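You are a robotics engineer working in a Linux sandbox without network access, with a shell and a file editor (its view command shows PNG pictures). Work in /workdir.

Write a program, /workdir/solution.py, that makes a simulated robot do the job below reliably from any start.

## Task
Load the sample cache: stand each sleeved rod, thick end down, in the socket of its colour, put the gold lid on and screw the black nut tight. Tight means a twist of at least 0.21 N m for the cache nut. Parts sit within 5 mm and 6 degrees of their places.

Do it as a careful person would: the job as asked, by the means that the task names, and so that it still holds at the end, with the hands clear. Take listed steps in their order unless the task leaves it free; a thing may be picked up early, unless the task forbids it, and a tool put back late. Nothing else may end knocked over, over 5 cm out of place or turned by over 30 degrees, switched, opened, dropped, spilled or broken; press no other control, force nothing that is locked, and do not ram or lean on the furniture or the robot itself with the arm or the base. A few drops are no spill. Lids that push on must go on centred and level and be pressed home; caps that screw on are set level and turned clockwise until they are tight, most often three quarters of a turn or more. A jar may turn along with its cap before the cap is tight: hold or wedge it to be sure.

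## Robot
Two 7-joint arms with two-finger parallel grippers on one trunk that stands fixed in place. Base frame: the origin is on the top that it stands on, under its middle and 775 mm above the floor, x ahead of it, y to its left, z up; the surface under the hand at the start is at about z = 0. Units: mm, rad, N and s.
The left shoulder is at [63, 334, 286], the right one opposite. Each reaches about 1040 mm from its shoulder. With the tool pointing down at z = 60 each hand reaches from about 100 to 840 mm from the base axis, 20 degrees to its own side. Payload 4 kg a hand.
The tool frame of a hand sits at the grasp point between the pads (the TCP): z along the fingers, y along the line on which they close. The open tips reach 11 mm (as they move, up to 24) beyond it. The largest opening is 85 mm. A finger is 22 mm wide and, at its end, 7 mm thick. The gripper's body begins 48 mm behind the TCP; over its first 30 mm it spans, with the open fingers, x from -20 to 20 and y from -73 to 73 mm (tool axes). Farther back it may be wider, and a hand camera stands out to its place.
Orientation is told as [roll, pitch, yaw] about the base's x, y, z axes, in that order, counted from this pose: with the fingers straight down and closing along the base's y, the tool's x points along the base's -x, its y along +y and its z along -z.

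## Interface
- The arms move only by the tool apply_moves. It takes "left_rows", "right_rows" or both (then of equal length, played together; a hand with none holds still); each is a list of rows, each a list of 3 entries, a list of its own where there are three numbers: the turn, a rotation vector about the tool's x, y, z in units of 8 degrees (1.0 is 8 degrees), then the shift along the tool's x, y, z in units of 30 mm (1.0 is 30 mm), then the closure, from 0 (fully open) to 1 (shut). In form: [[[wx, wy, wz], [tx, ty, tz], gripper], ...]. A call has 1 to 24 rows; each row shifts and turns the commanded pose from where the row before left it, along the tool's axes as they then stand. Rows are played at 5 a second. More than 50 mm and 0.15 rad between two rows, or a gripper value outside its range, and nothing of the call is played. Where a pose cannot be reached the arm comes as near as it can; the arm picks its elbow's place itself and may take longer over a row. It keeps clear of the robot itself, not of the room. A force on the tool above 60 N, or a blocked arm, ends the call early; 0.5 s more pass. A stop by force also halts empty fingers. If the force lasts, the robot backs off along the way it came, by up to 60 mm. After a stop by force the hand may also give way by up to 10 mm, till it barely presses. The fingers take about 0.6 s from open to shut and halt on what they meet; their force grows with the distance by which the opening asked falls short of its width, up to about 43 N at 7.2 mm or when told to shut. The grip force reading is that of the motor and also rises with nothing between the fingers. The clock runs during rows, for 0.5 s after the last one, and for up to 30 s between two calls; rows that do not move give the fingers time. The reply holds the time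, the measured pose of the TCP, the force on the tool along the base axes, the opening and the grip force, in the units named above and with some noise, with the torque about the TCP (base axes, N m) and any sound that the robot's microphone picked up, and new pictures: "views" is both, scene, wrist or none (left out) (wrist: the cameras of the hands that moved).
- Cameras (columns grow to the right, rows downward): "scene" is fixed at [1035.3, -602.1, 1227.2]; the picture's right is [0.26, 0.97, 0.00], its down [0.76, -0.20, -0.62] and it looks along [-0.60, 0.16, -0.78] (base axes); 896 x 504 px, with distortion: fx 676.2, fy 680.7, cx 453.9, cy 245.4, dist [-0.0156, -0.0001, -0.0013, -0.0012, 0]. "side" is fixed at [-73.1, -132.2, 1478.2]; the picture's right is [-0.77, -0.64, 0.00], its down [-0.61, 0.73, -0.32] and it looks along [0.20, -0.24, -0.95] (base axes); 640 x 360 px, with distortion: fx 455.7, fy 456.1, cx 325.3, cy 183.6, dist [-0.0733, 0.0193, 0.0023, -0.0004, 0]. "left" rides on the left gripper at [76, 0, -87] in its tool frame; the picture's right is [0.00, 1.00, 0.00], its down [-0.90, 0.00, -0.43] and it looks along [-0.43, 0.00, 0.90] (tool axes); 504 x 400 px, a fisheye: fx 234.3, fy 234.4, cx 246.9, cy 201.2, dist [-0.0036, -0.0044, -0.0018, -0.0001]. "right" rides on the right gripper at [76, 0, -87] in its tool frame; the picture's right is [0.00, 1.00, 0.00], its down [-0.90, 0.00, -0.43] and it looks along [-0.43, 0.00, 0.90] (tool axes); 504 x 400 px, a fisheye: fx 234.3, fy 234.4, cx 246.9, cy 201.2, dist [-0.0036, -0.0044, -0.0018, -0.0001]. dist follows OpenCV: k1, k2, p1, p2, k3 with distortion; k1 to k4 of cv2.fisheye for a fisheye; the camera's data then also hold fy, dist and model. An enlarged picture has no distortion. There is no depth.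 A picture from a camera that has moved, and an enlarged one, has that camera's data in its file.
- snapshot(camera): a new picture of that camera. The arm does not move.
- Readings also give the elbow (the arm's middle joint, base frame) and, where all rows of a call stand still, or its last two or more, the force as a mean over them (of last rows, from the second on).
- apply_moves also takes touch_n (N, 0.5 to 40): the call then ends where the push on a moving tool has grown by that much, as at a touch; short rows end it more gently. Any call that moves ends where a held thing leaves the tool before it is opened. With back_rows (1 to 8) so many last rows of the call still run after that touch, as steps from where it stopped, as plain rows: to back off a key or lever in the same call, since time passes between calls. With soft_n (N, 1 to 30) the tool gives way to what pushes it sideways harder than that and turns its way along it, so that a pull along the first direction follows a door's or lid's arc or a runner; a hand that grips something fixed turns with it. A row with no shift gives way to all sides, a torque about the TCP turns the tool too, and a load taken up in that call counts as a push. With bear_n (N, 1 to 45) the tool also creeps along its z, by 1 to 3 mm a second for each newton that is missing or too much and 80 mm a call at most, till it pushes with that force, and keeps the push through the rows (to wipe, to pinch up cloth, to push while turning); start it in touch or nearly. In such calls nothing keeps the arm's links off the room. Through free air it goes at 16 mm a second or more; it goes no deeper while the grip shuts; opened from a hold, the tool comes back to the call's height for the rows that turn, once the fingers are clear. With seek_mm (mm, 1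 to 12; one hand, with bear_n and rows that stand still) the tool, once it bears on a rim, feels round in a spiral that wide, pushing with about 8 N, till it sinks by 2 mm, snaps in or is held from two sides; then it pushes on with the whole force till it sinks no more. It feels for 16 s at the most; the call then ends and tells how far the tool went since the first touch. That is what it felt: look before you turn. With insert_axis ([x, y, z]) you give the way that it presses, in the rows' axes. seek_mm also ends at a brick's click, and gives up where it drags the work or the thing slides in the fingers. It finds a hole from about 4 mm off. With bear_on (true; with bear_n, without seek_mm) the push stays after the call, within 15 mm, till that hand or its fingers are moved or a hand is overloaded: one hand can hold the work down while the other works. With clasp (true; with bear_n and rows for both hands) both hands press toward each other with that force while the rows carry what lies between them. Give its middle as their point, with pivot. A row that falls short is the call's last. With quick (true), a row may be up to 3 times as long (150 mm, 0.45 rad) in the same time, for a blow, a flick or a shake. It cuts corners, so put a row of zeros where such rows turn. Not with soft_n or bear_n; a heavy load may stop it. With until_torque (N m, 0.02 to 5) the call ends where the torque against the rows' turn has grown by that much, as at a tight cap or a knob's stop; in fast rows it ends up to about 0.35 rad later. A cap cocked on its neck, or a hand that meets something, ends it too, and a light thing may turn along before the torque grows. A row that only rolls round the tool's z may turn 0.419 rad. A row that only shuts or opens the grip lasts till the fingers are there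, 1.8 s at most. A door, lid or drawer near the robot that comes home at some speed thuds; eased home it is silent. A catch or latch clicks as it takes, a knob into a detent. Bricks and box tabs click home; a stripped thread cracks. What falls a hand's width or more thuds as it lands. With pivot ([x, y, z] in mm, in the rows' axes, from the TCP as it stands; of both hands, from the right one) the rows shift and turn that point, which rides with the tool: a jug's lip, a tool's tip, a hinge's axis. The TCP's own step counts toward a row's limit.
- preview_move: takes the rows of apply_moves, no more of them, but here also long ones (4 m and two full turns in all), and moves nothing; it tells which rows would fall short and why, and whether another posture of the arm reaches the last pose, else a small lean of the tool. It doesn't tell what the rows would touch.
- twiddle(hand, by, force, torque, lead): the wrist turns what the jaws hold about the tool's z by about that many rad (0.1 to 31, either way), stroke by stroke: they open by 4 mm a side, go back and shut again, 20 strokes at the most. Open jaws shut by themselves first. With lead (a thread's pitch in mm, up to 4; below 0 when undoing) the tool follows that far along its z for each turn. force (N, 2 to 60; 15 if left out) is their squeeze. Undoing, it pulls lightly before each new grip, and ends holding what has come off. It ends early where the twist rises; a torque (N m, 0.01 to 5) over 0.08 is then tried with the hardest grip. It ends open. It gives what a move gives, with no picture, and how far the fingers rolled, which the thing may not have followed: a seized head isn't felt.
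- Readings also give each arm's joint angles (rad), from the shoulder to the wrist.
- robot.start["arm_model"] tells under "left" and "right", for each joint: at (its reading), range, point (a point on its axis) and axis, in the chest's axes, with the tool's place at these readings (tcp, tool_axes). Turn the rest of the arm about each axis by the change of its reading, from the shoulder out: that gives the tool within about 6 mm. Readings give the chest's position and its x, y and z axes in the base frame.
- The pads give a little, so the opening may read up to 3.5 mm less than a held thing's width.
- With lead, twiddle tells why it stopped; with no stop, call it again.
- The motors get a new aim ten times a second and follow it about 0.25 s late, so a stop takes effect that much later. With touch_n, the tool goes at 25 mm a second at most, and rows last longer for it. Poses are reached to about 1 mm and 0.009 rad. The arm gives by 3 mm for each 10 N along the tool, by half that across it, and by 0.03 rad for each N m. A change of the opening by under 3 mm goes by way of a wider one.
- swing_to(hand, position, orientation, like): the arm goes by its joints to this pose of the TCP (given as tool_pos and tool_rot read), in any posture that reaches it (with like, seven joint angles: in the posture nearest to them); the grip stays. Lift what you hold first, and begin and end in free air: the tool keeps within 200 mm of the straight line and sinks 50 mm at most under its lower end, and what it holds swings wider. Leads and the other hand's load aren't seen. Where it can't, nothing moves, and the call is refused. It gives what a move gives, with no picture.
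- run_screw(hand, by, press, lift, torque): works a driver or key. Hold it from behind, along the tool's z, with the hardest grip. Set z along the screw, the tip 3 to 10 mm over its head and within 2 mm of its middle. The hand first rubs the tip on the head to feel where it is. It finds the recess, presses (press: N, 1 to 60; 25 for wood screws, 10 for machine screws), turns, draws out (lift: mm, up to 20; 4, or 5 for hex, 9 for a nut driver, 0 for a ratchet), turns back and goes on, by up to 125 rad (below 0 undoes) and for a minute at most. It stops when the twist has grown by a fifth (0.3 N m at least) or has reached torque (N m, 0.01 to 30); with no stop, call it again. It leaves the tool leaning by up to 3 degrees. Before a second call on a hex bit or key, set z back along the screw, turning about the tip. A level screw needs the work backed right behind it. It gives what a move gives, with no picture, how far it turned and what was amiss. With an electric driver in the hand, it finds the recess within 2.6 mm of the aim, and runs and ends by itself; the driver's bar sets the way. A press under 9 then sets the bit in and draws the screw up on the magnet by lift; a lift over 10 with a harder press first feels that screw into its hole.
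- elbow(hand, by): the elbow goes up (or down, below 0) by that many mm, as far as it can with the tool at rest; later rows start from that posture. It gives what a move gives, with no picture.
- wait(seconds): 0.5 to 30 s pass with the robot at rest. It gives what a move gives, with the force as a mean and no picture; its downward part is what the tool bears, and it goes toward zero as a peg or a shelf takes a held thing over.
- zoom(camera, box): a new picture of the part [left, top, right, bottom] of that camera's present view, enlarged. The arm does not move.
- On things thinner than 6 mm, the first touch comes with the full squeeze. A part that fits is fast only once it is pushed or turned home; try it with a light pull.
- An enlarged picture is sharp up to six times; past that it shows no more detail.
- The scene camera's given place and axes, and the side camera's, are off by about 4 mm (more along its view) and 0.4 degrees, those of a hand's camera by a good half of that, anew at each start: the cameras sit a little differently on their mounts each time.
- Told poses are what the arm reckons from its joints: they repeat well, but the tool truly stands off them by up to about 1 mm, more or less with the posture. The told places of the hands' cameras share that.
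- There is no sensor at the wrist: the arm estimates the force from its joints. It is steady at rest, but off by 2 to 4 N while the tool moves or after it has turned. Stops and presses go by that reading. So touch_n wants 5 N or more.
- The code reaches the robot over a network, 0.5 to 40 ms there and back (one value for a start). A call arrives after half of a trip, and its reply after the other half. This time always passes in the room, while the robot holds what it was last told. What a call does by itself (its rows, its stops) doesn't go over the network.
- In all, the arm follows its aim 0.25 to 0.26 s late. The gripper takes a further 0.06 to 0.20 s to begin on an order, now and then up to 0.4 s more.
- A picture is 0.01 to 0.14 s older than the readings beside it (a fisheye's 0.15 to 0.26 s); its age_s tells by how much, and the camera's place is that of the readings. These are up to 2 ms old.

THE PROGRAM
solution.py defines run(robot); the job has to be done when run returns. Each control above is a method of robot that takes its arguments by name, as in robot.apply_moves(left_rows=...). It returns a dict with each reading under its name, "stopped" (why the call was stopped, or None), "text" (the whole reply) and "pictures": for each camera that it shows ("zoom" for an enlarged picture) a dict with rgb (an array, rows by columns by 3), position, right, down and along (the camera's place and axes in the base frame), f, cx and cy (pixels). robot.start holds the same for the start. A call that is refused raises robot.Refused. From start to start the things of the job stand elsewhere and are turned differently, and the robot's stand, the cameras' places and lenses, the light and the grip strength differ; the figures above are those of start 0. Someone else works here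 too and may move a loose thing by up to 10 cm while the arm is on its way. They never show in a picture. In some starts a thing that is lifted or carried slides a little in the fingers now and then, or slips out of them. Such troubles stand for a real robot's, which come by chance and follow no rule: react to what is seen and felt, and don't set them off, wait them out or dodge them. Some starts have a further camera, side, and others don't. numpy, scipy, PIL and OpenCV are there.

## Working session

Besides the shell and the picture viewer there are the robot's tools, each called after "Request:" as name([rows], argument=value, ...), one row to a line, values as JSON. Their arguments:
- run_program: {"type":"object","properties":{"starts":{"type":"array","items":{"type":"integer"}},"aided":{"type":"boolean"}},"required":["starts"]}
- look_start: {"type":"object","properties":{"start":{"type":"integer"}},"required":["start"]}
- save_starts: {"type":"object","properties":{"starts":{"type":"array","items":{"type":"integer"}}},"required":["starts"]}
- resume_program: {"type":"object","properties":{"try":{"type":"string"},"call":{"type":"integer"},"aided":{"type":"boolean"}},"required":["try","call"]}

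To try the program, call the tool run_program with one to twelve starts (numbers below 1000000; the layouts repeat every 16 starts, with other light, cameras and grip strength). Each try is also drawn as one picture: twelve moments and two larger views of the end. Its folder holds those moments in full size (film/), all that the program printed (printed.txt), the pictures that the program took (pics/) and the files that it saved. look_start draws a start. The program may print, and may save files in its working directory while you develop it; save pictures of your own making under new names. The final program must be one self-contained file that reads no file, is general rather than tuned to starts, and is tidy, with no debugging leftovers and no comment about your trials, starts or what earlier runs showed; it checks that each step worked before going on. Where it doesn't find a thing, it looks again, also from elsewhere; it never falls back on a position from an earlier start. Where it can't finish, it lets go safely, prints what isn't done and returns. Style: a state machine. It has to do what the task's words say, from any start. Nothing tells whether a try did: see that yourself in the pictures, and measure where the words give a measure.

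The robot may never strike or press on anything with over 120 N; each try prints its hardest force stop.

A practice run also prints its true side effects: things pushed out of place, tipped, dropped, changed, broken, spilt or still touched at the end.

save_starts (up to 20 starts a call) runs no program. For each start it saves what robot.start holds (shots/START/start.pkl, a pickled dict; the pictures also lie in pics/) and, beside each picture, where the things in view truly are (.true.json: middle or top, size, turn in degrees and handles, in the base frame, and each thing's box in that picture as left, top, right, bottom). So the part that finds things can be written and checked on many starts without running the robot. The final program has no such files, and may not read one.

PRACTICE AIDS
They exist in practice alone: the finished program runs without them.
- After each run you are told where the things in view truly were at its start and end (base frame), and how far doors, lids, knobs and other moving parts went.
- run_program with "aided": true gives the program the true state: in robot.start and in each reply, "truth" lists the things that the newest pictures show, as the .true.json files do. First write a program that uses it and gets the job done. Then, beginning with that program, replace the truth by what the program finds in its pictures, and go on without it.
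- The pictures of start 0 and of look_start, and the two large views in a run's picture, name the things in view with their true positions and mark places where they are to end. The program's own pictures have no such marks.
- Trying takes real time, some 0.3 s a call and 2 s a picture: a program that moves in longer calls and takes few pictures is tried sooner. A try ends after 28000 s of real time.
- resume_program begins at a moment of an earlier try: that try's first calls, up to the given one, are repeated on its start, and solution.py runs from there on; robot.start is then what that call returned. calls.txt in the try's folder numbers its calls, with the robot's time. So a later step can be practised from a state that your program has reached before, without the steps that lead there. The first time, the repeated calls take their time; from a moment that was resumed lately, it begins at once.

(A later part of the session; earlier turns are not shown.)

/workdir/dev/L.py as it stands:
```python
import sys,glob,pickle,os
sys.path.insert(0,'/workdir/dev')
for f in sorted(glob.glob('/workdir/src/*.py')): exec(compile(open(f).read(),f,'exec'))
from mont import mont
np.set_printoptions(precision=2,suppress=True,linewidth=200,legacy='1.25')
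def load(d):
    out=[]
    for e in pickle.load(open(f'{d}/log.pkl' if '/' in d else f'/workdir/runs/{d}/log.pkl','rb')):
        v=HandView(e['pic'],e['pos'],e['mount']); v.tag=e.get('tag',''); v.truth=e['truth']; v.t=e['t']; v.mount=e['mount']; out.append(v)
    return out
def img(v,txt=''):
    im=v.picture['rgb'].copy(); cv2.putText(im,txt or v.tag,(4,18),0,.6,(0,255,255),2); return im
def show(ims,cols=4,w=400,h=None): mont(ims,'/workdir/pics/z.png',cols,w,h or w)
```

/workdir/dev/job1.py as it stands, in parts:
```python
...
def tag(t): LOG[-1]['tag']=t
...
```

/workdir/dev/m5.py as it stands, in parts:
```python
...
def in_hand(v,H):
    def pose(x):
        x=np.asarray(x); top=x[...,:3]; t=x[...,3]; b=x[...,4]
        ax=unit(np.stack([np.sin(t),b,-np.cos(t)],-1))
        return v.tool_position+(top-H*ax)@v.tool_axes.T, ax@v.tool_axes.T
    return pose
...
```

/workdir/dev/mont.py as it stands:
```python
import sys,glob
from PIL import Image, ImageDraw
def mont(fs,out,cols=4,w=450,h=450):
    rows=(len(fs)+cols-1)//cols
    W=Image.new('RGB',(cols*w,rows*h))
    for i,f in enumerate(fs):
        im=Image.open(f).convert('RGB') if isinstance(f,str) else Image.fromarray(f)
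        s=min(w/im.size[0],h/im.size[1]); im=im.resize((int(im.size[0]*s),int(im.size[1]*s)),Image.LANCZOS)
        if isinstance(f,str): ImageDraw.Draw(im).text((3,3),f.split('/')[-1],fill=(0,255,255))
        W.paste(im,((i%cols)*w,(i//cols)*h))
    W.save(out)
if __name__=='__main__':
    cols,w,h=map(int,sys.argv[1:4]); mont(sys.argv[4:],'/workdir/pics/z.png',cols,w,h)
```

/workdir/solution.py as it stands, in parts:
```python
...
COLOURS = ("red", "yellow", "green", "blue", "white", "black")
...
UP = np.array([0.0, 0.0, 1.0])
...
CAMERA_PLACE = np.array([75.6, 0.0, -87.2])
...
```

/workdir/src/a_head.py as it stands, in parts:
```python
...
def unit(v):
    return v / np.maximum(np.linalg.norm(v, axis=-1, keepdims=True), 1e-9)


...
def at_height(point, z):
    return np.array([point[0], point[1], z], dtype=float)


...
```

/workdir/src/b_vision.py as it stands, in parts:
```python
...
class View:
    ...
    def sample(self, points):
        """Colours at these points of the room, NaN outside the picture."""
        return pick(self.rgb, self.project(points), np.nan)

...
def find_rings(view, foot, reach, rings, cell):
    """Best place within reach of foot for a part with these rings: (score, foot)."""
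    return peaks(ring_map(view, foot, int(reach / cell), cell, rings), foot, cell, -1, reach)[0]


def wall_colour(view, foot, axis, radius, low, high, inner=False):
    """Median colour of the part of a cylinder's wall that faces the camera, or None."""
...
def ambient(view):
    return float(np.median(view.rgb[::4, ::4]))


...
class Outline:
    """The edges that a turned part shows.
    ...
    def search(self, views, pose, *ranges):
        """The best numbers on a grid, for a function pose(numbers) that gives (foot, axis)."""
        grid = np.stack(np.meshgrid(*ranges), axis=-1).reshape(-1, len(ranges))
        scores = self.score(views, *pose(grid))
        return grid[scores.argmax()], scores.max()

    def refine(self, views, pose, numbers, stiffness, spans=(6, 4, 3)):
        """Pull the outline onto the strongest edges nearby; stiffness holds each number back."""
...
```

View /workdir/pics/z.png

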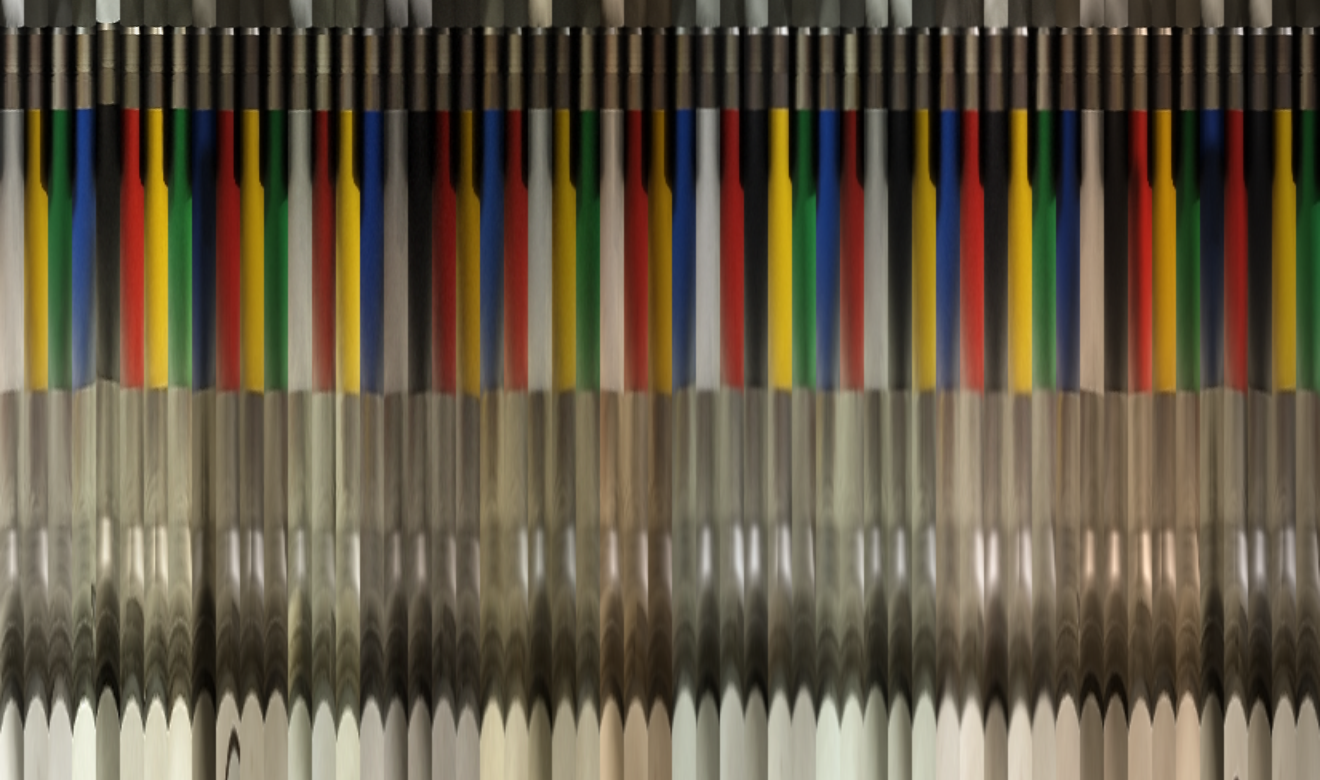

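```bash
cd /workdir && cat > dev/t4.py <<'E'
from L import *
from m5 import in_hand
import re
pi=np.pi
O=Outline([(144,7.63,pi),(144,7.63,pi),(128,8,1.),(72,8,1.2)],[(76,100,8)],24)
strips=[];prof=[];W=[]
S=np.arange(-12,60,.1); RR=np.arange(5,14,.05); S2=np.arange(2,100,4.)
for d in sorted(glob.glob('runs/009*')):
    L=load(d); txt=open(d+'/printed.txt').read()
    gs=re.findall(r'grip \w+ ([\d.]+) \[([^\]]*)\]',txt)
    G=[v for v in L if v.tag.startswith('held')]
    for v,(w,g) in zip(G,gs):
        if not 10<float(w)<20: continue
        g=np.array(g.split(),float); g[1]=0
        pose=in_hand(v,144)
        x,s0=O.search([v],pose,np.arange(-6,6,.4),[-.4,0,.4],np.arange(-9,10,.5),[0],[0])
        x,s=O.refine([v],pose,x,np.array([.1,.1,.1,1000,10]))
        foot,ax=pose(x)
        n=v.position-foot; n=unit(n-ax*(n@ax)); a=np.linspace(-.9,.9,15)[:,None]
        rim=np.cos(a)*n+np.sin(a)*np.cross(ax,n)
        col=v.sample(foot+11.2*rim+S[:,None,None]*ax)
        prof.append(np.linalg.norm(gaussian_filter1d(col,4,axis=0,order=1),axis=2).mean(1)/(np.nanmean(col)+5)); strips.append(np.nan_to_num(col[::-1]).astype(np.uint8))
        for sg in (-1,1):
            col=v.sample(foot+sg*RR[:,None]*np.cross(ax,n)+S2[:,None,None]*ax)
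            W.append(np.linalg.norm(gaussian_filter1d(col,2,axis=1,order=1),axis=2))
p=np.nanmean(prof,0); k=np.argwhere((p==maximum_filter(p,25))&(p>.002))[:,0]; print([(round(S[i],1),round(p[i]*1000,1)) for i in k])
W=np.nanmean(W,0); print([(s,round(RR[w.argmax()],2)) for s,w in zip(S2,W)])
cv2.imwrite('pics/z.png',cv2.resize(np.hstack(strips),None,fx=1.6,fy=.6)[...,::-1])
E
python3 dev/t4.py
```

```text
[(-11.1, 2.8), (-8.0, 2.4), (-5.0, 2.4), (3.1, 22.9), (8.0, 4.5), (20.5, 3.4), (23.7, 4.2), (34.3, 2.4), (41.0, 7.5), (49.2, 2.8), (53.1, 4.9), (57.7, 4.1)]
[(2.0, 11.4), (6.0, 11.45), (10.0, 11.45), (14.0, 11.4), (18.0, 11.4), (22.0, 11.45), (26.0, 11.4), (30.0, 11.4), (34.0, 11.4), (38.0, 11.35), (42.0, 11.1), (46.0, 10.55), (50.0, 9.8), (54.0, 8.75), (58.0, 7.95), (62.0, 7.95), (66.0, 7.9), (70.0, 8.15), (74.0, 8.15), (78.0, 8.15), (82.0, 8.15), (86.0, 8.15), (90.0, 8.1), (94.0, 8.1), (98.0, 8.1)]
```

View /workdir/pics/z.png

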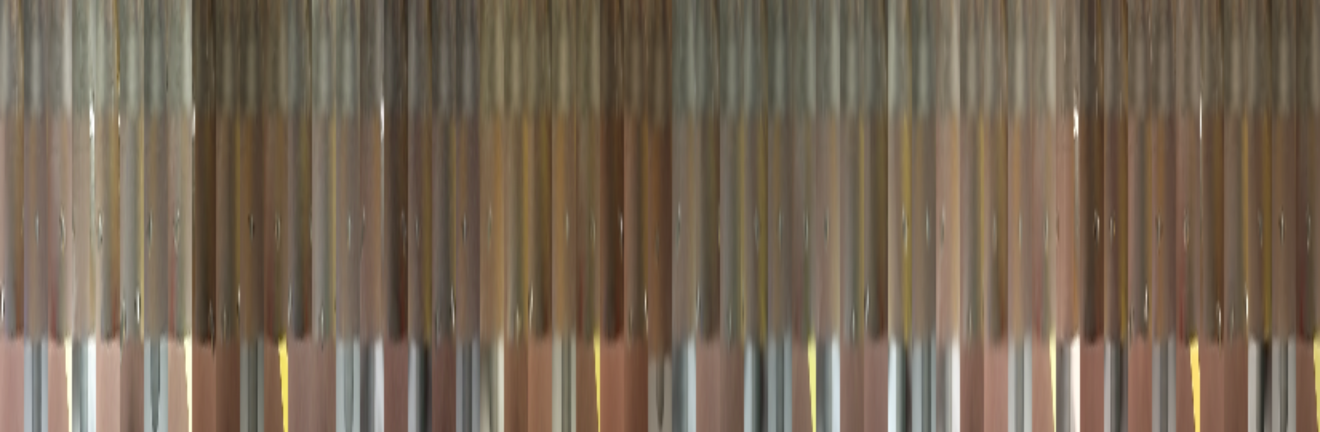

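```bash
cd /workdir && cat > dev/t5.py <<'E'
from L import *
import re,time
pi=np.pi
def in_hand(v,H):
    def pose(x):
        ax=unit(np.stack([np.sin(x[...,3]),x[...,4],-np.cos(x[...,3])],-1))
        return v.tool_position+(x[...,:3]-H*ax)@v.tool_axes.T, ax@v.tool_axes.T
    return pose
K={'rod':(144,Outline([(144,7.63,pi)],count=32),Outline([(144,7.63,pi),(128.2,8.15,1.),(72.2,8.15,1.2),(41.7,11.4,1.2),(3.9,11.4,1.2)],[(74,100,8.15),(6,36,11.4)],32)),
 'lid':(27,Outline([(27,4.7,pi),(27,12.8,pi)],count=24),Outline([(27,4.7,pi),(27,12.8,pi),(12,56.25,pi),(12,56.25,1.5)],count=40)),
 'nut':(17,Outline([(17,4.25,pi),(17,15.05,pi)],count=24),Outline([(17,4.25,pi),(17,15.05,pi)],count=60))}
def meas(v,kind,top):
    H,O0,O=K[kind]; pose=in_hand(v,H)
    x,s0=O0.search([v],pose,top[0]+np.arange(-9,9,.4),[-.4,0,.4],top[2]+np.arange(-4,18,.7),np.arange(-.24,.25,.12),[0])
    ray=unit(x[:3]-CAMERA_PLACE)
    def p2(y): return pose(np.concatenate([x[:3]+y[...,:1]*ray,y[...,1:2],0*y[...,:1]],-1))
    y,s1=O.search([v],p2,np.arange(-6,6,.5),np.arange(-.3,.3,.004))
    x=np.r_[x[:3]+y[0]*ray,y[1],0]
    x,s=O.refine([v],pose,x,np.array([.1,.1,.1,1,10]))
    f,a=pose(x); return np.r_[x[:3]-top,np.degrees(x[3:]),((f-v.tool_position)@v.tool_axes-top)[:2],s]
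if __name__=='__main__':
  for d in sorted(glob.glob('runs/009*')):
    L=load(d); txt=open(d+'/printed.txt').read()
    gs=re.findall(r'grip \w+ ([\d.]+) \[([^\]]*)\]',txt); ins=re.findall(r'  [io]n \w+ \[([^\]]*)\]',txt)
    held=[i for i,v in enumerate(L) if v.tag.startswith('held')]
    for i,(w,g),ii in zip(held,gs,ins):
        if float(w)<10: continue
        kind=L[i].tag[5:] if L[i].tag[5:] in K else 'rod'
        if kind not in sys.argv[1:]: continue
        g=np.array(g.split(),float); z=float(ii.split()[2]); t=time.time(); g[1]=0
        if kind!='rod': g[2]-=K[kind][0]
        a=meas(L[i],kind,g)
        print(d[-2:],L[i].tag[5:8],round(z-dict(rod=-34,lid=155,nut=189.5)[kind],1),' '.join('%.1f'%q for q in a),*(['|']+['%.1f'%q for q in meas(L[i-1],kind,g)] if kind!='rod' else []))
  print(time.time()-t)
E
python3 dev/t5.py rod > /tmp/a.txt & python3 dev/t5.py lid nut | sort -k2,2 -s; wait; paste - - < /tmp/a.txt
```

```text
0.770521879196167
t0 lid 0.1 -0.5 -0.2 0.5 0.1 -0.7 -0.5 0.1 0.8 | -0.4 -0.2 0.3 0.1 -0.2 -0.5 -0.1 0.8
t1 lid -0.1 -0.7 -0.3 0.9 0.3 -0.6 -0.8 -0.0 0.8 | -0.6 -0.3 0.9 0.4 -0.2 -0.8 -0.2 0.8
10 lid 0.0 -0.7 -0.2 0.1 0.0 -0.4 -0.7 -0.0 0.7 | -0.7 -0.1 0.2 0.1 0.0 -0.7 -0.1 0.8
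11 lid 0.4 -0.6 -0.3 0.2 0.4 -0.5 -0.8 -0.0 0.8 | -0.5 -0.1 -0.0 0.3 -0.2 -0.7 -0.0 0.9
13 lid 0.3 -0.5 -0.3 0.1 0.0 -0.5 -0.5 -0.1 0.7 | -0.7 -0.2 0.8 -1.3 -0.3 -0.1 -0.1 0.8
14 lid 0.2 -0.3 -0.2 0.3 0.1 -1.0 -0.3 0.2 0.8 | -0.3 -0.1 0.2 0.2 -0.3 -0.3 0.1 0.8
t4 lid -0.3 -0.5 -0.2 0.2 0.1 -0.6 -0.5 0.0 0.8 | -0.5 -0.3 0.4 0.2 -0.5 -0.6 -0.0 0.8
t6 lid -0.1 -0.5 -0.2 0.0 -0.3 -0.3 -0.4 -0.0 0.8 | -0.5 -0.1 0.2 -0.1 -0.1 -0.5 -0.1 0.8
t7 lid -0.1 -0.3 -0.1 -0.1 0.0 -0.3 -0.3 0.0 0.8 | -0.3 -0.1 0.2 0.3 -0.1 -0.4 -0.1 0.8
t8 lid 0.2 -0.4 -0.3 0.1 0.2 -0.7 -0.4 0.0 0.8 | -0.4 -0.2 0.1 0.2 -0.3 -0.4 -0.1 0.8
t9 lid -0.1 0.1 -0.2 0.2 -0.2 -0.6 0.2 0.0 0.7 | 0.1 -0.1 0.5 0.1 -0.2 0.1 -0.0 0.8
t0 nut -0.2 0.1 -0.0 -0.1 0.2 -0.5 0.1 0.1 0.9 | 1.1 -0.0 -1.3 -1.4 -0.7 1.5 0.2 0.8
t1 nut -0.1 -0.1 0.1 -0.1 0.0 0.9 -0.1 -0.2 0.9 | -0.0 0.1 0.0 -0.3 1.4 0.0 -0.3 0.9
10 nut -0.4 1.5 -0.0 -1.7 -1.2 -0.2 1.8 0.0 0.8 | 0.2 0.0 -0.0 -0.1 -0.1 0.2 0.0 0.9
11 nut -0.3 0.5 -0.3 -1.0 -0.2 -1.6 0.6 0.2 0.9 | 0.4 -0.3 -0.8 -0.3 -1.6 0.5 0.2 0.9
12 nut -0.1 0.1 0.1 -0.7 0.4 1.1 0.0 -0.2 0.8 | 0.2 0.1 -0.7 -0.0 1.3 0.2 -0.3 0.8
13 nut -0.2 0.8 -0.0 -1.2 -0.2 0.8 0.8 -0.3 0.8 | 1.0 -0.0 -1.2 -1.2 1.0 1.3 -0.3 0.8
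14 nut -0.1 1.9 -0.1 -2.5 -1.8 -1.1 2.5 0.3 0.8 | 0.8 -0.1 -1.0 -0.9 -0.9 1.1 0.2 0.9
t4 nut 0.1 1.5 -0.0 -1.5 -1.6 -0.1 2.0 0.0 0.8 | 0.1 -0.0 0.3 -0.4 0.1 0.2 -0.1 0.9
t6 nut 0.3 0.4 0.0 -0.1 -0.5 0.8 0.6 -0.2 0.8 | 0.5 -0.2 -0.9 -0.4 -1.6 0.6 0.3 0.8
t7 nut 1.3 0.4 -0.0 -3.4 -0.1 0.1 0.4 -0.0 0.9 | 0.3 -0.0 -0.2 -0.2 0.0 0.3 -0.0 0.9
t8 nut -0.2 0.6 0.2 -1.6 -0.6 1.2 0.8 -0.2 0.8 | 0.1 0.2 -0.8 -0.2 1.5 0.1 -0.3 0.9
t9 nut 0.0 1.8 -0.1 -2.5 -2.0 -1.3 2.4 0.3 0.8 | 1.6 -0.1 -2.1 -1.9 -1.7 2.2 0.4 0.8
t0 whi 4.5 0.0 0.0 4.8 0.0 0.0 -0.1 -0.1 0.8	t0 yel 1.3 -0.5 -0.0 1.9 -0.2 -0.0 0.1 0.0 0.8
t0 gre 0.1 -0.3 0.1 0.4 -0.1 0.2 0.0 -0.5 0.8	t1 blu 0.2 -0.3 -0.2 0.8 -0.3 -0.2 0.4 0.2 0.8
t1 whi 0.0 -1.5 -0.1 0.8 -0.2 0.1 -1.0 -0.3 0.9	t1 red 0.1 -0.4 -0.2 1.0 -0.2 -0.2 0.1 0.3 0.8
t1 yel 0.0 -1.0 -0.2 1.0 -0.4 -0.2 -0.1 0.3 0.8	t1 gre 0.2 -0.7 -0.1 1.0 0.0 0.1 -0.7 -0.4 0.9
10 whi 0.0 -0.2 -0.1 0.3 -0.2 -0.2 0.4 0.5 0.8	10 red -0.2 -0.1 -0.0 0.1 -0.2 -0.1 0.3 0.2 0.8
10 yel 0.0 -0.4 -0.0 0.5 -0.7 0.1 1.3 -0.2 0.8	10 gre 0.1 -0.4 -0.1 0.4 -0.4 -0.2 0.5 0.3 0.9
11 whi 0.2 -0.3 -0.0 0.2 -0.0 0.0 -0.3 -0.1 0.8	11 red 1.0 0.1 -0.0 -0.1 0.2 0.1 -0.3 -0.3 0.8
11 yel -0.3 -0.3 -0.1 -0.1 -0.1 -0.1 0.1 0.1 0.8	12 blu -0.1 -0.1 -0.1 -0.1 -0.2 0.2 0.4 -0.4 0.7
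12 whi 0.3 0.0 -0.1 0.0 -0.3 -0.1 0.6 0.1 0.7	12 bla 0.0 0.0 -0.1 -0.1 -0.3 -0.2 0.7 0.4 0.8
12 red -0.1 0.4 -0.1 -0.2 -0.4 0.1 1.4 -0.3 0.8	12 yel -0.1 -0.4 -0.1 0.0 -0.3 0.1 0.3 -0.4 0.8
13 blu 0.2 -0.2 -0.2 0.5 -0.1 -0.2 0.1 0.4 0.8	13 red 0.0 -0.3 -0.1 0.3 0.0 -0.1 -0.3 0.1 0.8
13 whi 0.3 -0.6 -0.0 0.6 -0.0 0.2 -0.6 -0.5 0.7	13 yel 0.2 -0.3 -0.1 0.3 0.0 -0.1 -0.4 0.1 0.8
13 gre 1.8 -0.6 -0.1 2.2 0.1 -0.1 -0.9 0.0 0.8	14 whi 0.1 -0.3 0.0 0.4 -0.3 0.0 0.4 -0.0 0.8
14 red 0.2 0.1 0.0 0.2 -0.2 0.1 0.5 -0.1 0.8	14 yel 6.1 -0.0 0.0 6.3 -0.4 0.0 0.9 -0.0 0.8
t4 blu -0.1 -0.4 -0.1 0.7 -0.1 -0.2 -0.1 0.4 0.8	t4 whi -0.2 -0.8 -0.0 0.8 -0.2 -0.1 -0.3 0.3 0.8
t4 red 0.8 -0.4 -0.0 1.4 -0.3 0.1 0.4 -0.2 0.8	t4 bla 0.0 -0.4 -0.0 0.9 -0.3 0.1 0.2 -0.2 0.8
t4 yel 1.2 -0.5 -0.0 2.1 0.1 0.1 -0.6 -0.3 0.8	t4 gre -0.2 -0.5 -0.0 0.7 -0.3 -0.0 0.2 -0.0 0.8
t6 blu 0.0 -0.1 -0.0 0.3 0.1 0.0 -0.2 -0.1 0.8	t6 red -0.1 -0.1 -0.1 0.1 0.2 -0.2 -0.5 0.5 0.8
t6 whi 0.4 0.0 0.0 0.5 -0.2 0.1 0.5 -0.1 0.8	t6 bla 0.0 0.0 -0.1 0.4 -0.1 -0.1 0.3 0.2 0.8
t6 yel -0.2 0.0 -0.1 0.4 -0.2 -0.2 0.7 0.4 0.8	t7 blu -0.2 -0.2 -0.1 0.3 -0.2 -0.1 0.3 0.2 0.8
t7 red 1.5 -0.6 -0.1 1.6 -0.3 0.0 0.1 -0.1 0.8	t7 whi -0.2 -0.2 -0.0 0.3 -0.2 0.1 0.2 -0.2 0.9
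t7 yel 1.2 -0.3 -0.1 1.8 -0.2 -0.0 0.2 0.0 0.8	t7 gre 1.4 -0.3 -0.1 1.6 0.0 -0.0 -0.4 0.0 0.8
t8 blu 0.0 -0.1 -0.0 0.2 -0.3 0.2 0.8 -0.5 0.8	t8 whi 0.0 -0.1 0.0 0.2 -0.1 0.2 0.2 -0.6 0.8
t8 bla 0.0 -0.3 -0.1 0.1 -0.3 0.1 0.4 -0.2 0.8	t8 red 3.2 -0.3 -0.1 3.3 0.4 -0.0 -1.2 0.0 0.8
t8 yel 0.0 -0.4 -0.1 0.4 -0.5 -0.1 0.8 0.1 0.8	t8 gre 0.0 -0.7 -0.0 0.4 -0.3 0.1 -0.0 -0.2 0.8
t9 whi 0.2 -0.1 -0.1 0.6 -0.0 -0.2 0.0 0.4 0.8	t9 red -0.2 0.1 -0.1 0.2 0.2 -0.1 -0.3 0.2 0.8
t9 bla 1.3 -0.4 -0.0 2.0 -0.1 0.1 -0.2 -0.2 0.8	t9 yel -0.2 0.1 -0.1 0.4 -0.3 -0.1 0.7 0.2 0.8
t9 gre -0.3 -0.0 -0.0 0.2 -0.0 -0.1 0.0 0.3 0.8	0.39258694648742676
```

```bash
cd /workdir && ls runs/009_start7 runs/009_start7/film; grep -A8 '^nut' runs/009_start7/printed.txt | cut -c1-250; tail -8 runs/009_start7/trace.txt | cut -c1-330; cat > dev/t6.py <<'E'
from L import *
ims=[]
for d in ['009_start7','009_start9','009_start14']:
    L=load(d)
    for v in L:
        if 'nut' in v.tag:
            ims.append(img(v)); print(d,v.tag,[(q['centre'],q['tilt'],q['yaw']) for q in v.truth or [] if 'nut' in q['name']],v.tool_position)
show(ims,4,400)
E
python3 dev/t6.py
```

```text
runs/009_start7:
calls.txt
film
film.png
log.pkl
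pics
printed.txt
solution.py
trace.txt

runs/009_start7/film:
00_0s.png
01_17s.png
02_40s.png
03_54s.png
04_66s.png
05_85s.png
06_98s.png
07_122s.png
08_136s.png
09_151s.png
10_182s.png
11_195s.png
nut 0.9785038828849792 [ 151.  -790.2    0. ]
nut 0.8696826100349426 [ 151.  -790.7    0. ] [(array([ 151.07, -790.65,   17.  ]), np.float64(4.338117284119449), np.float64(1.0)), (array([ 151.07, -790.67,   17.  ]), np.float64(15.022926142153594), np.float64(0.9083333333333333))]
  grip False 31.3 [-0.51  0.04 25.7 ]
stud 0.9933570623397827 [  84.74 -645.14  195.  ] 3.026228567099169 1.0
  on True [  85.36 -645.79  190.8 ]
                                                                                                                                                                                                                                                          
125 apply_moves {'right_rows': 3} 182.0 [151.2, -789.9, 56.2] [0.002, 0.002, 1.653] F [0.8, 0.0, -1.1] T [-0.12, 0.16, 0.01] w 51.9 0.0 q [-1.133, 0.714, 0.372, 1.772, -0.367, 0.723, 0.211] 
126 apply_moves {'right_rows': 3} 183.2 [151.1, -791.3, 55.8] [0.002, 0.002, 1.653] F [1.1, -0.2, -0.2] T [-0.06, 0.26, 0.12] w 51.9 0.0 q [-1.134, 0.716, 0.374, 1.768, -0.367, 0.724, 0.211] 
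127 apply_moves {'right_rows': 8, 'touch_n': 7.0} 185.3 [151.2, -791.2, 25.8] [0.002, 0.002, 1.653] F [-1.1, -1.0, -1.2] T [0.1, -0.09, 0.01] w 51.9 0.1 q [-1.154, 0.771, 0.344, 1.782, -0.394, 0.654, 0.234] 
128 apply_moves {'right_rows': 1} 186.9 [151.2, -791.1, 25.7] [0.002, 0.002, 1.653] F [-0.6, -0.4, -0.3] T [0.05, 0.02, -0.01] w 31.3 38.9 q [-1.154, 0.771, 0.344, 1.782, -0.394, 0.654, 0.234] 
130 apply_moves {'right_rows': 15} 190.5 [79.6, -569.2, 260.0] [-0.004, -0.002, 1.644] F [-1.5, -0.9, 0.0] T [0.16, -0.39, -0.16] w 30.7 39.1 q [-0.946, -0.133, 0.489, 2.131, 0.065, 1.131, -0.096] 
133 apply_moves {'right_rows': 6} 192.4 [84.5, -645.2, 226.0] [0.0, 0.0, 1.646] F [-1.2, -0.1, 0.9] T [0.01, -0.27, -0.22] w 30.7 39.3 q [-0.986, 0.122, 0.572, 2.03, -0.079, 1.011, 0.101] 
134 apply_moves {'right_rows': 3} 193.5 [85.0, -645.6, 225.6] [0.0, 0.0, 1.644] F [-1.0, -0.5, -0.5] T [0.04, -0.18, -0.17] w 30.7 39.0 q [-0.986, 0.124, 0.572, 2.03, -0.079, 1.009, 0.101] 
135 apply_moves {'right_rows': 7, 'touch_n': 7.0} 195.1 [85.4, -646.3, 216.5] [0.0, 0.0, 1.644] F [1.6, 0.2, 0.7] T [0.11, 0.3, 0.12] w 30.7 38.9 q [-0.991, 0.14, 0.572, 2.046, -0.091, 0.979, 0.113] stopped in row 5 (right hand): the force on the tool changed by as much as was asked; the commanded pose now lies on the row's line
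009_start7 over nut [([151.0, -791.0, 9.0], 0, 112.0)] [ 148.5 -756.3  240. ]
009_start7 hover nut [([151.0, -791.0, 9.0], 0, 112.0)] [ 150.3 -789.9   56.1]
009_start7 gripped nut [([151.0, -791.0, 9.0], 0, 112.0)] [ 151.2 -791.1   25.7]
009_start7 held nut [([80.0, -569.0, 246.0], 0, 110.0)] [  79.6 -569.2  260. ]
009_start9 over nut [([115.0, -786.0, 9.0], 0, 37.0)] [ 113.7 -752.2  239. ]
009_start9 hover nut [([115.0, -786.0, 9.0], 0, 37.0)] [ 116.1 -786.2   56.1]
009_start9 gripped nut [([115.0, -786.0, 9.0], 1, 37.0)] [ 116.1 -786.3   25.8]
009_start9 held nut [([78.0, -569.0, 242.0], 1, 37.0)] [  78.3 -569.9  259.4]
009_start14 over nut [([158.0, -773.0, 9.0], 0, 39.0)] [ 154.7 -737.7  239.5]
009_start14 hover nut [([158.0, -773.0, 9.0], 0, 39.0)] [ 157.4 -772.9   55.6]
009_start14 gripped nut [([157.0, -773.0, 9.0], 1, 39.0)] [ 157.6 -773.1   25.8]
009_start14 held nut [([79.0, -570.0, 242.0], 1, 39.0)] [  79.1 -569.9  259.5]
```

View /workdir/pics/z.png

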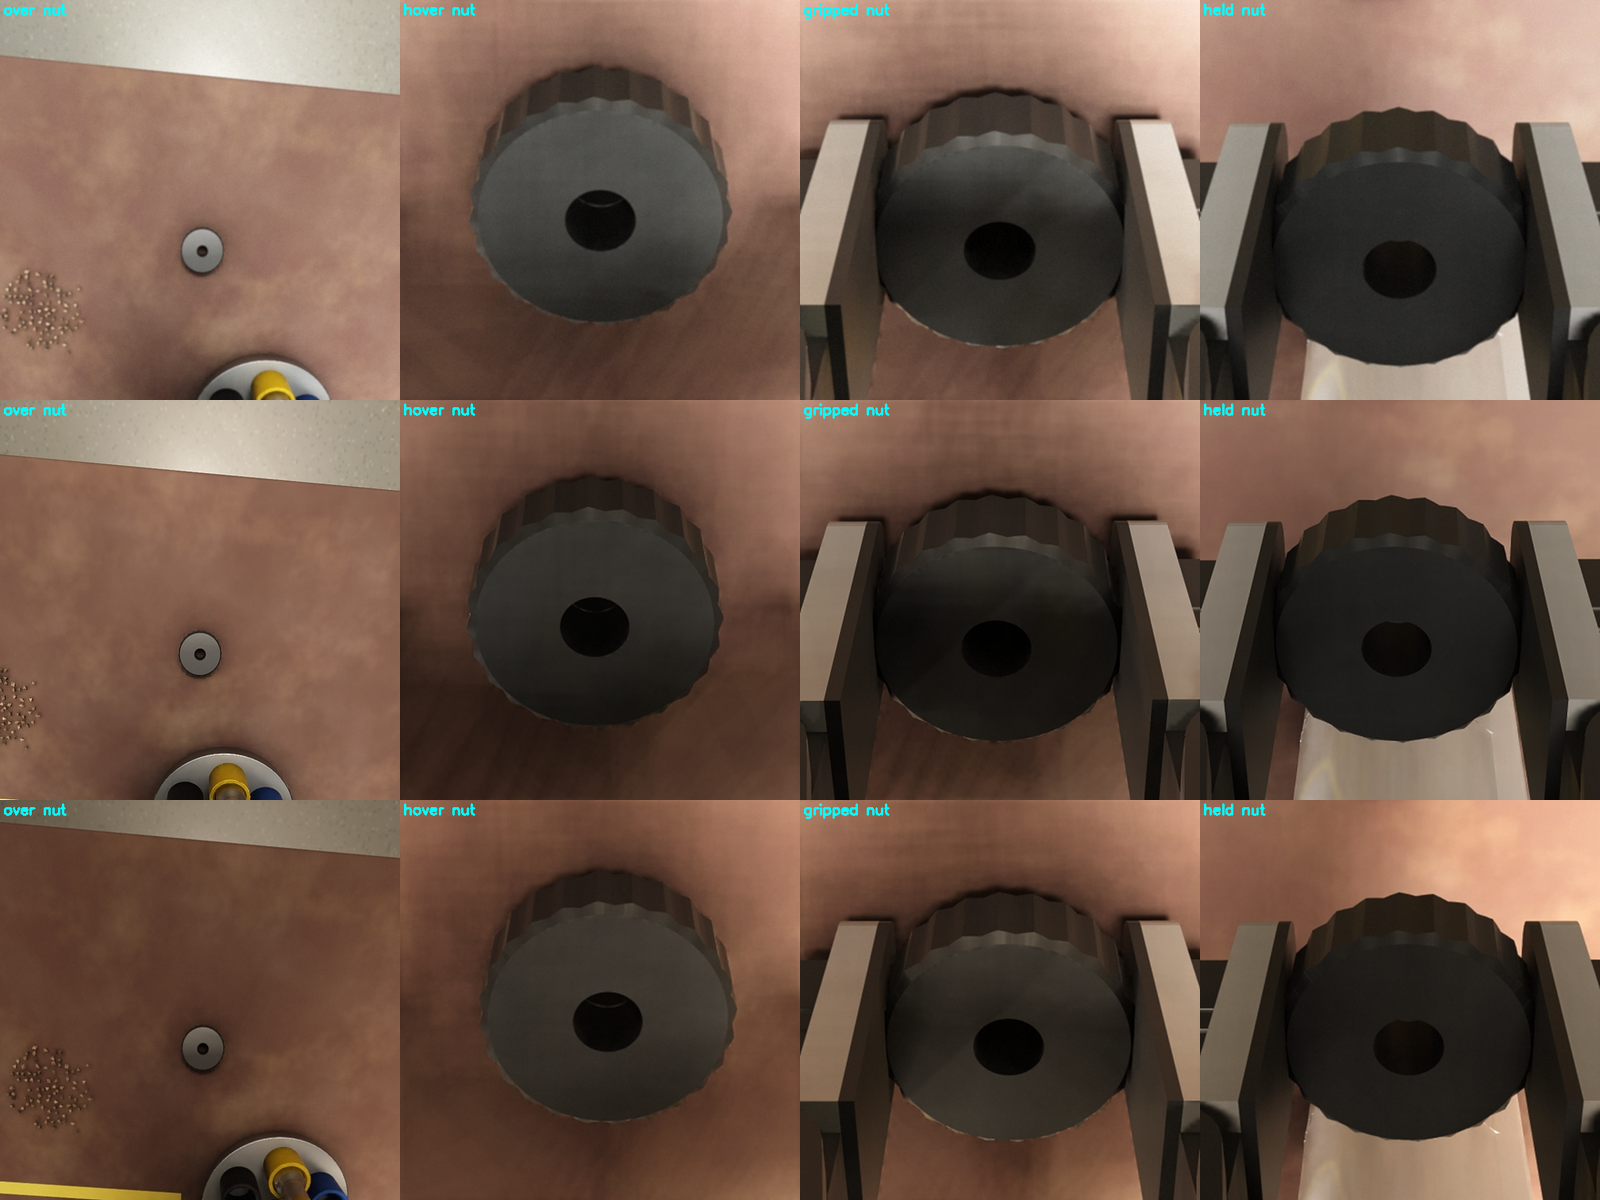

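```bash
cd /workdir && cat > dev/t7.py <<'E'
from t5 import *
def simple(v,kind,top):
    H,O0,O=K[kind]; pose=in_hand(v,H)
    x,s0=O.search([v],pose,[top[0]],[-.4,-.2,0,.2,.4],top[2]+np.arange(-10,22,.25),[0],[0])
    x,s=O.refine([v],pose,x,np.array([30,.1,.1,3000,10]))
    f,a=pose(x); return np.r_[x[:3]-top,np.degrees(x[3]),s]
out={k:[] for k in K}
for d in sorted(glob.glob('runs/009*')):
    L=load(d); txt=open(d+'/printed.txt').read()
    gs=re.findall(r'grip \w+ ([\d.]+) \[([^\]]*)\]',txt); ins=re.findall(r'  [io]n \w+ \[([^\]]*)\]',txt)
    held=[i for i,v in enumerate(L) if v.tag.startswith('held')]
    for i,(w,g),ii in zip(held,gs,ins):
        if float(w)<10: continue
        kind=L[i].tag[5:] if L[i].tag[5:] in K else 'rod'
        g=np.array(g.split(),float); z=float(ii.split()[2]); g[1]=0
        if kind!='rod': g[2]-=K[kind][0]
        a=meas(L[i],kind,g); b=simple(L[i],kind,g)
        out[kind].append([b[0],b[2]-(z-dict(rod=-34,lid=155,nut=189.5)[kind]),b[3],b[-1],a[-1]-b[-1]]+[a[-1]-simple(L[i],kind,g+[dx,0,0])[-1] for dx in (-3,-1.5,1.5,3)])
for k,o in out.items(): print(k); print(np.percentile(o,[0,10,50,90,100],axis=0))
E
python3 dev/t7.py
```

```text
rod
[[-1.5  -0.95 -0.64  0.74 -0.   -0.01 -0.01 -0.01 -0.  ]
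 [-0.58 -0.19 -0.29  0.76 -0.   -0.   -0.   -0.   -0.  ]
 [-0.01  0.21 -0.09  0.81  0.    0.    0.    0.    0.08]
 [ 0.    0.64  0.09  0.84  0.    0.07  0.    0.    0.33]
 [ 0.33  1.02  0.4   0.87  0.02  0.34  0.01  0.07  0.42]]
lid
[[-0.5  -0.95 -0.    0.71 -0.01  0.02 -0.01 -0.02 -0.01]
 [-0.48 -0.62 -0.    0.72 -0.01  0.2  -0.   -0.01 -0.01]
 [-0.31  0.05  0.    0.77  0.    0.27  0.    0.    0.  ]
 [ 0.    0.44  0.    0.79  0.01  0.3   0.01  0.01  0.18]
 [ 0.06  0.44  0.    0.81  0.01  0.3   0.02  0.03  0.24]]
nut
[[-0.   -4.59 -0.    0.8  -0.05 -0.05 -0.05 -0.   -0.05]
 [ 0.   -0.81 -0.    0.82 -0.05 -0.05 -0.05  0.01 -0.05]
 [ 0.22 -0.33  0.    0.86 -0.01 -0.   -0.01  0.09 -0.  ]
 [ 0.45  0.23  0.    0.88  0.    0.3   0.    0.14  0.1 ]
 [ 0.69  0.24  0.    0.89  0.01  0.34  0.01  0.16  0.28]]
```

```bash
cd /workdir && cat > dev/t8.py <<'E'
from L import *
import collections
C=collections.Counter(); ex={}
rows=[]
for d in sorted(glob.glob('runs/009*')):
    L=load(d); amb=ambient(L[0])
    for v in L:
        for q in v.truth or []: C[q['name']]+=1; ex[q['name']]=q
    rods=[q['centre'] for q in [v for v in L if v.tag=='rack'][0].truth if 'sleeved' in q['name']]
    names=['yellow','black','green','red','white','blue']
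    if len(rods)!=6: print(d,len(rods)); continue
    for v in L:
        if v.tag.startswith('hover') and v.tag[6:] in COLOURS:
            k=np.argmin([np.linalg.norm(np.array(r[:2])-v.tool_position[:2]) for r in rods])
            if np.linalg.norm(np.array(rods[k][:2])-v.tool_position[:2])>10: continue
            s,p=find_rings(v,at_height(rods[k],8),6,((144,7.63),),.25)
            rgb=wall_colour(v,p,UP,8.15,98,124)
            rows.append((names[k],rgb.mean()/amb,np.ptp(rgb)/(rgb.max()+15),cv2.cvtColor(np.float32([[rgb]]), cv2.COLOR_RGB2HSV)[0,0,0],s))
print(C); print([q for n,q in ex.items() if 'cache' in n])
for n in COLOURS:
    a=np.array([r[1:] for r in rows if r[0]==n]); print(n,len(a),a.min(0),a.max(0))
E
python3 dev/t8.py
```

```text
Counter({'sleeved rod': 3324, 'tote lid': 803, 'cache lid': 554, 'cache nut': 554, 'sample cache': 414, 'jar lid': 292, 'weighing cup': 282, 'bench scale tare button': 237, 'soil tamper': 179, 'rod rack': 140, 'soil scoop': 138, 'sample jar': 138, 'soil cup': 85, 'bench scale': 81, 'stock tote': 39})
[{'name': 'cache lid', 'centre': [85.0, -645.0, 169.0], 'size': [114.0, 114.0, 27.0], 'yaw': 73.0, 'tilt': 0, 'foot_top_z': [155.0, 182.0]}, {'name': 'cache nut', 'centre': [78.0, -569.0, 242.0], 'size': [32.0, 32.0, 17.0], 'yaw': 37.0, 'tilt': 1, 'foot_top_z': [233.0, 251.0]}, {'name': 'sample cache', 'centre': [85.0, -645.0, 98.0], 'size': [128.0, 128.0, 195.0], 'yaw': -90.0, 'tilt': 0, 'foot_top_z': [0.0, 195.0]}]
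red 11 [0.37 0.67 3.54 0.7 ] [0.52 0.75 6.25 0.86]
yellow 12 [ 0.6   0.79 40.47  0.75] [ 0.85  0.85 48.41  0.86]
green 8 [  0.29   0.46 119.17   0.61] [  0.38   0.54 130.95   0.78]
blue 9 [  0.23   0.32 219.48   0.69] [  0.51   0.6  225.2    0.98]
white 8 [ 0.79  0.05 30.65  0.97] [ 1.01  0.25 52.78  0.99]
black 7 [ 0.13  0.03 23.44  0.91] [ 0.21  0.21 50.38  0.95]
```

```bash
cd /workdir && df -h . | tail -1; ls runs/009_start7/pics | head -14; du -sh runs/009_start7/*; cat runs/009_start7/pics/$(ls runs/009_start7/pics | grep zoom.json | head -1); head -5 runs/009_start7/calls.txt | cut -c1-200; grep -h twiddle runs/00[5-8]*/trace.txt runs/00[5-8]*/printed.txt 2>/dev/null | cut -c1-500 | tail -4
```

```text
/dev/vda        252G  2.3G   79G   3% /
000_left.json
000_left.png
000_right.json
000_right.png
000_scene.json
000_scene.png
000_side.json
000_side.png
004_zoom.json
004_zoom.png
006_zoom.json
006_zoom.png
007_zoom.json
007_zoom.png
4.0K	runs/009_start7/calls.txt
3.5M	runs/009_start7/film
1.5M	runs/009_start7/film.png
35M	runs/009_start7/log.pkl
17M	runs/009_start7/pics
12K	runs/009_start7/printed.txt
28K	runs/009_start7/solution.py
20K	runs/009_start7/trace.txt
{"position": [120.9, -680.8, 437.3], "right": [-0.1648, 0.9863, 0.0031], "down": [0.8909, 0.1476, 0.4295], "along": [0.4232, 0.0735, -0.903], "f": 342.3, "cx": 257.3, "cy": 478.2, "age_s": 0.215}1 3.4 s apply_moves
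2 6.7 s apply_moves
3 6.8 s zoom
4 9.4 s apply_moves
5 9.5 s zoom
```

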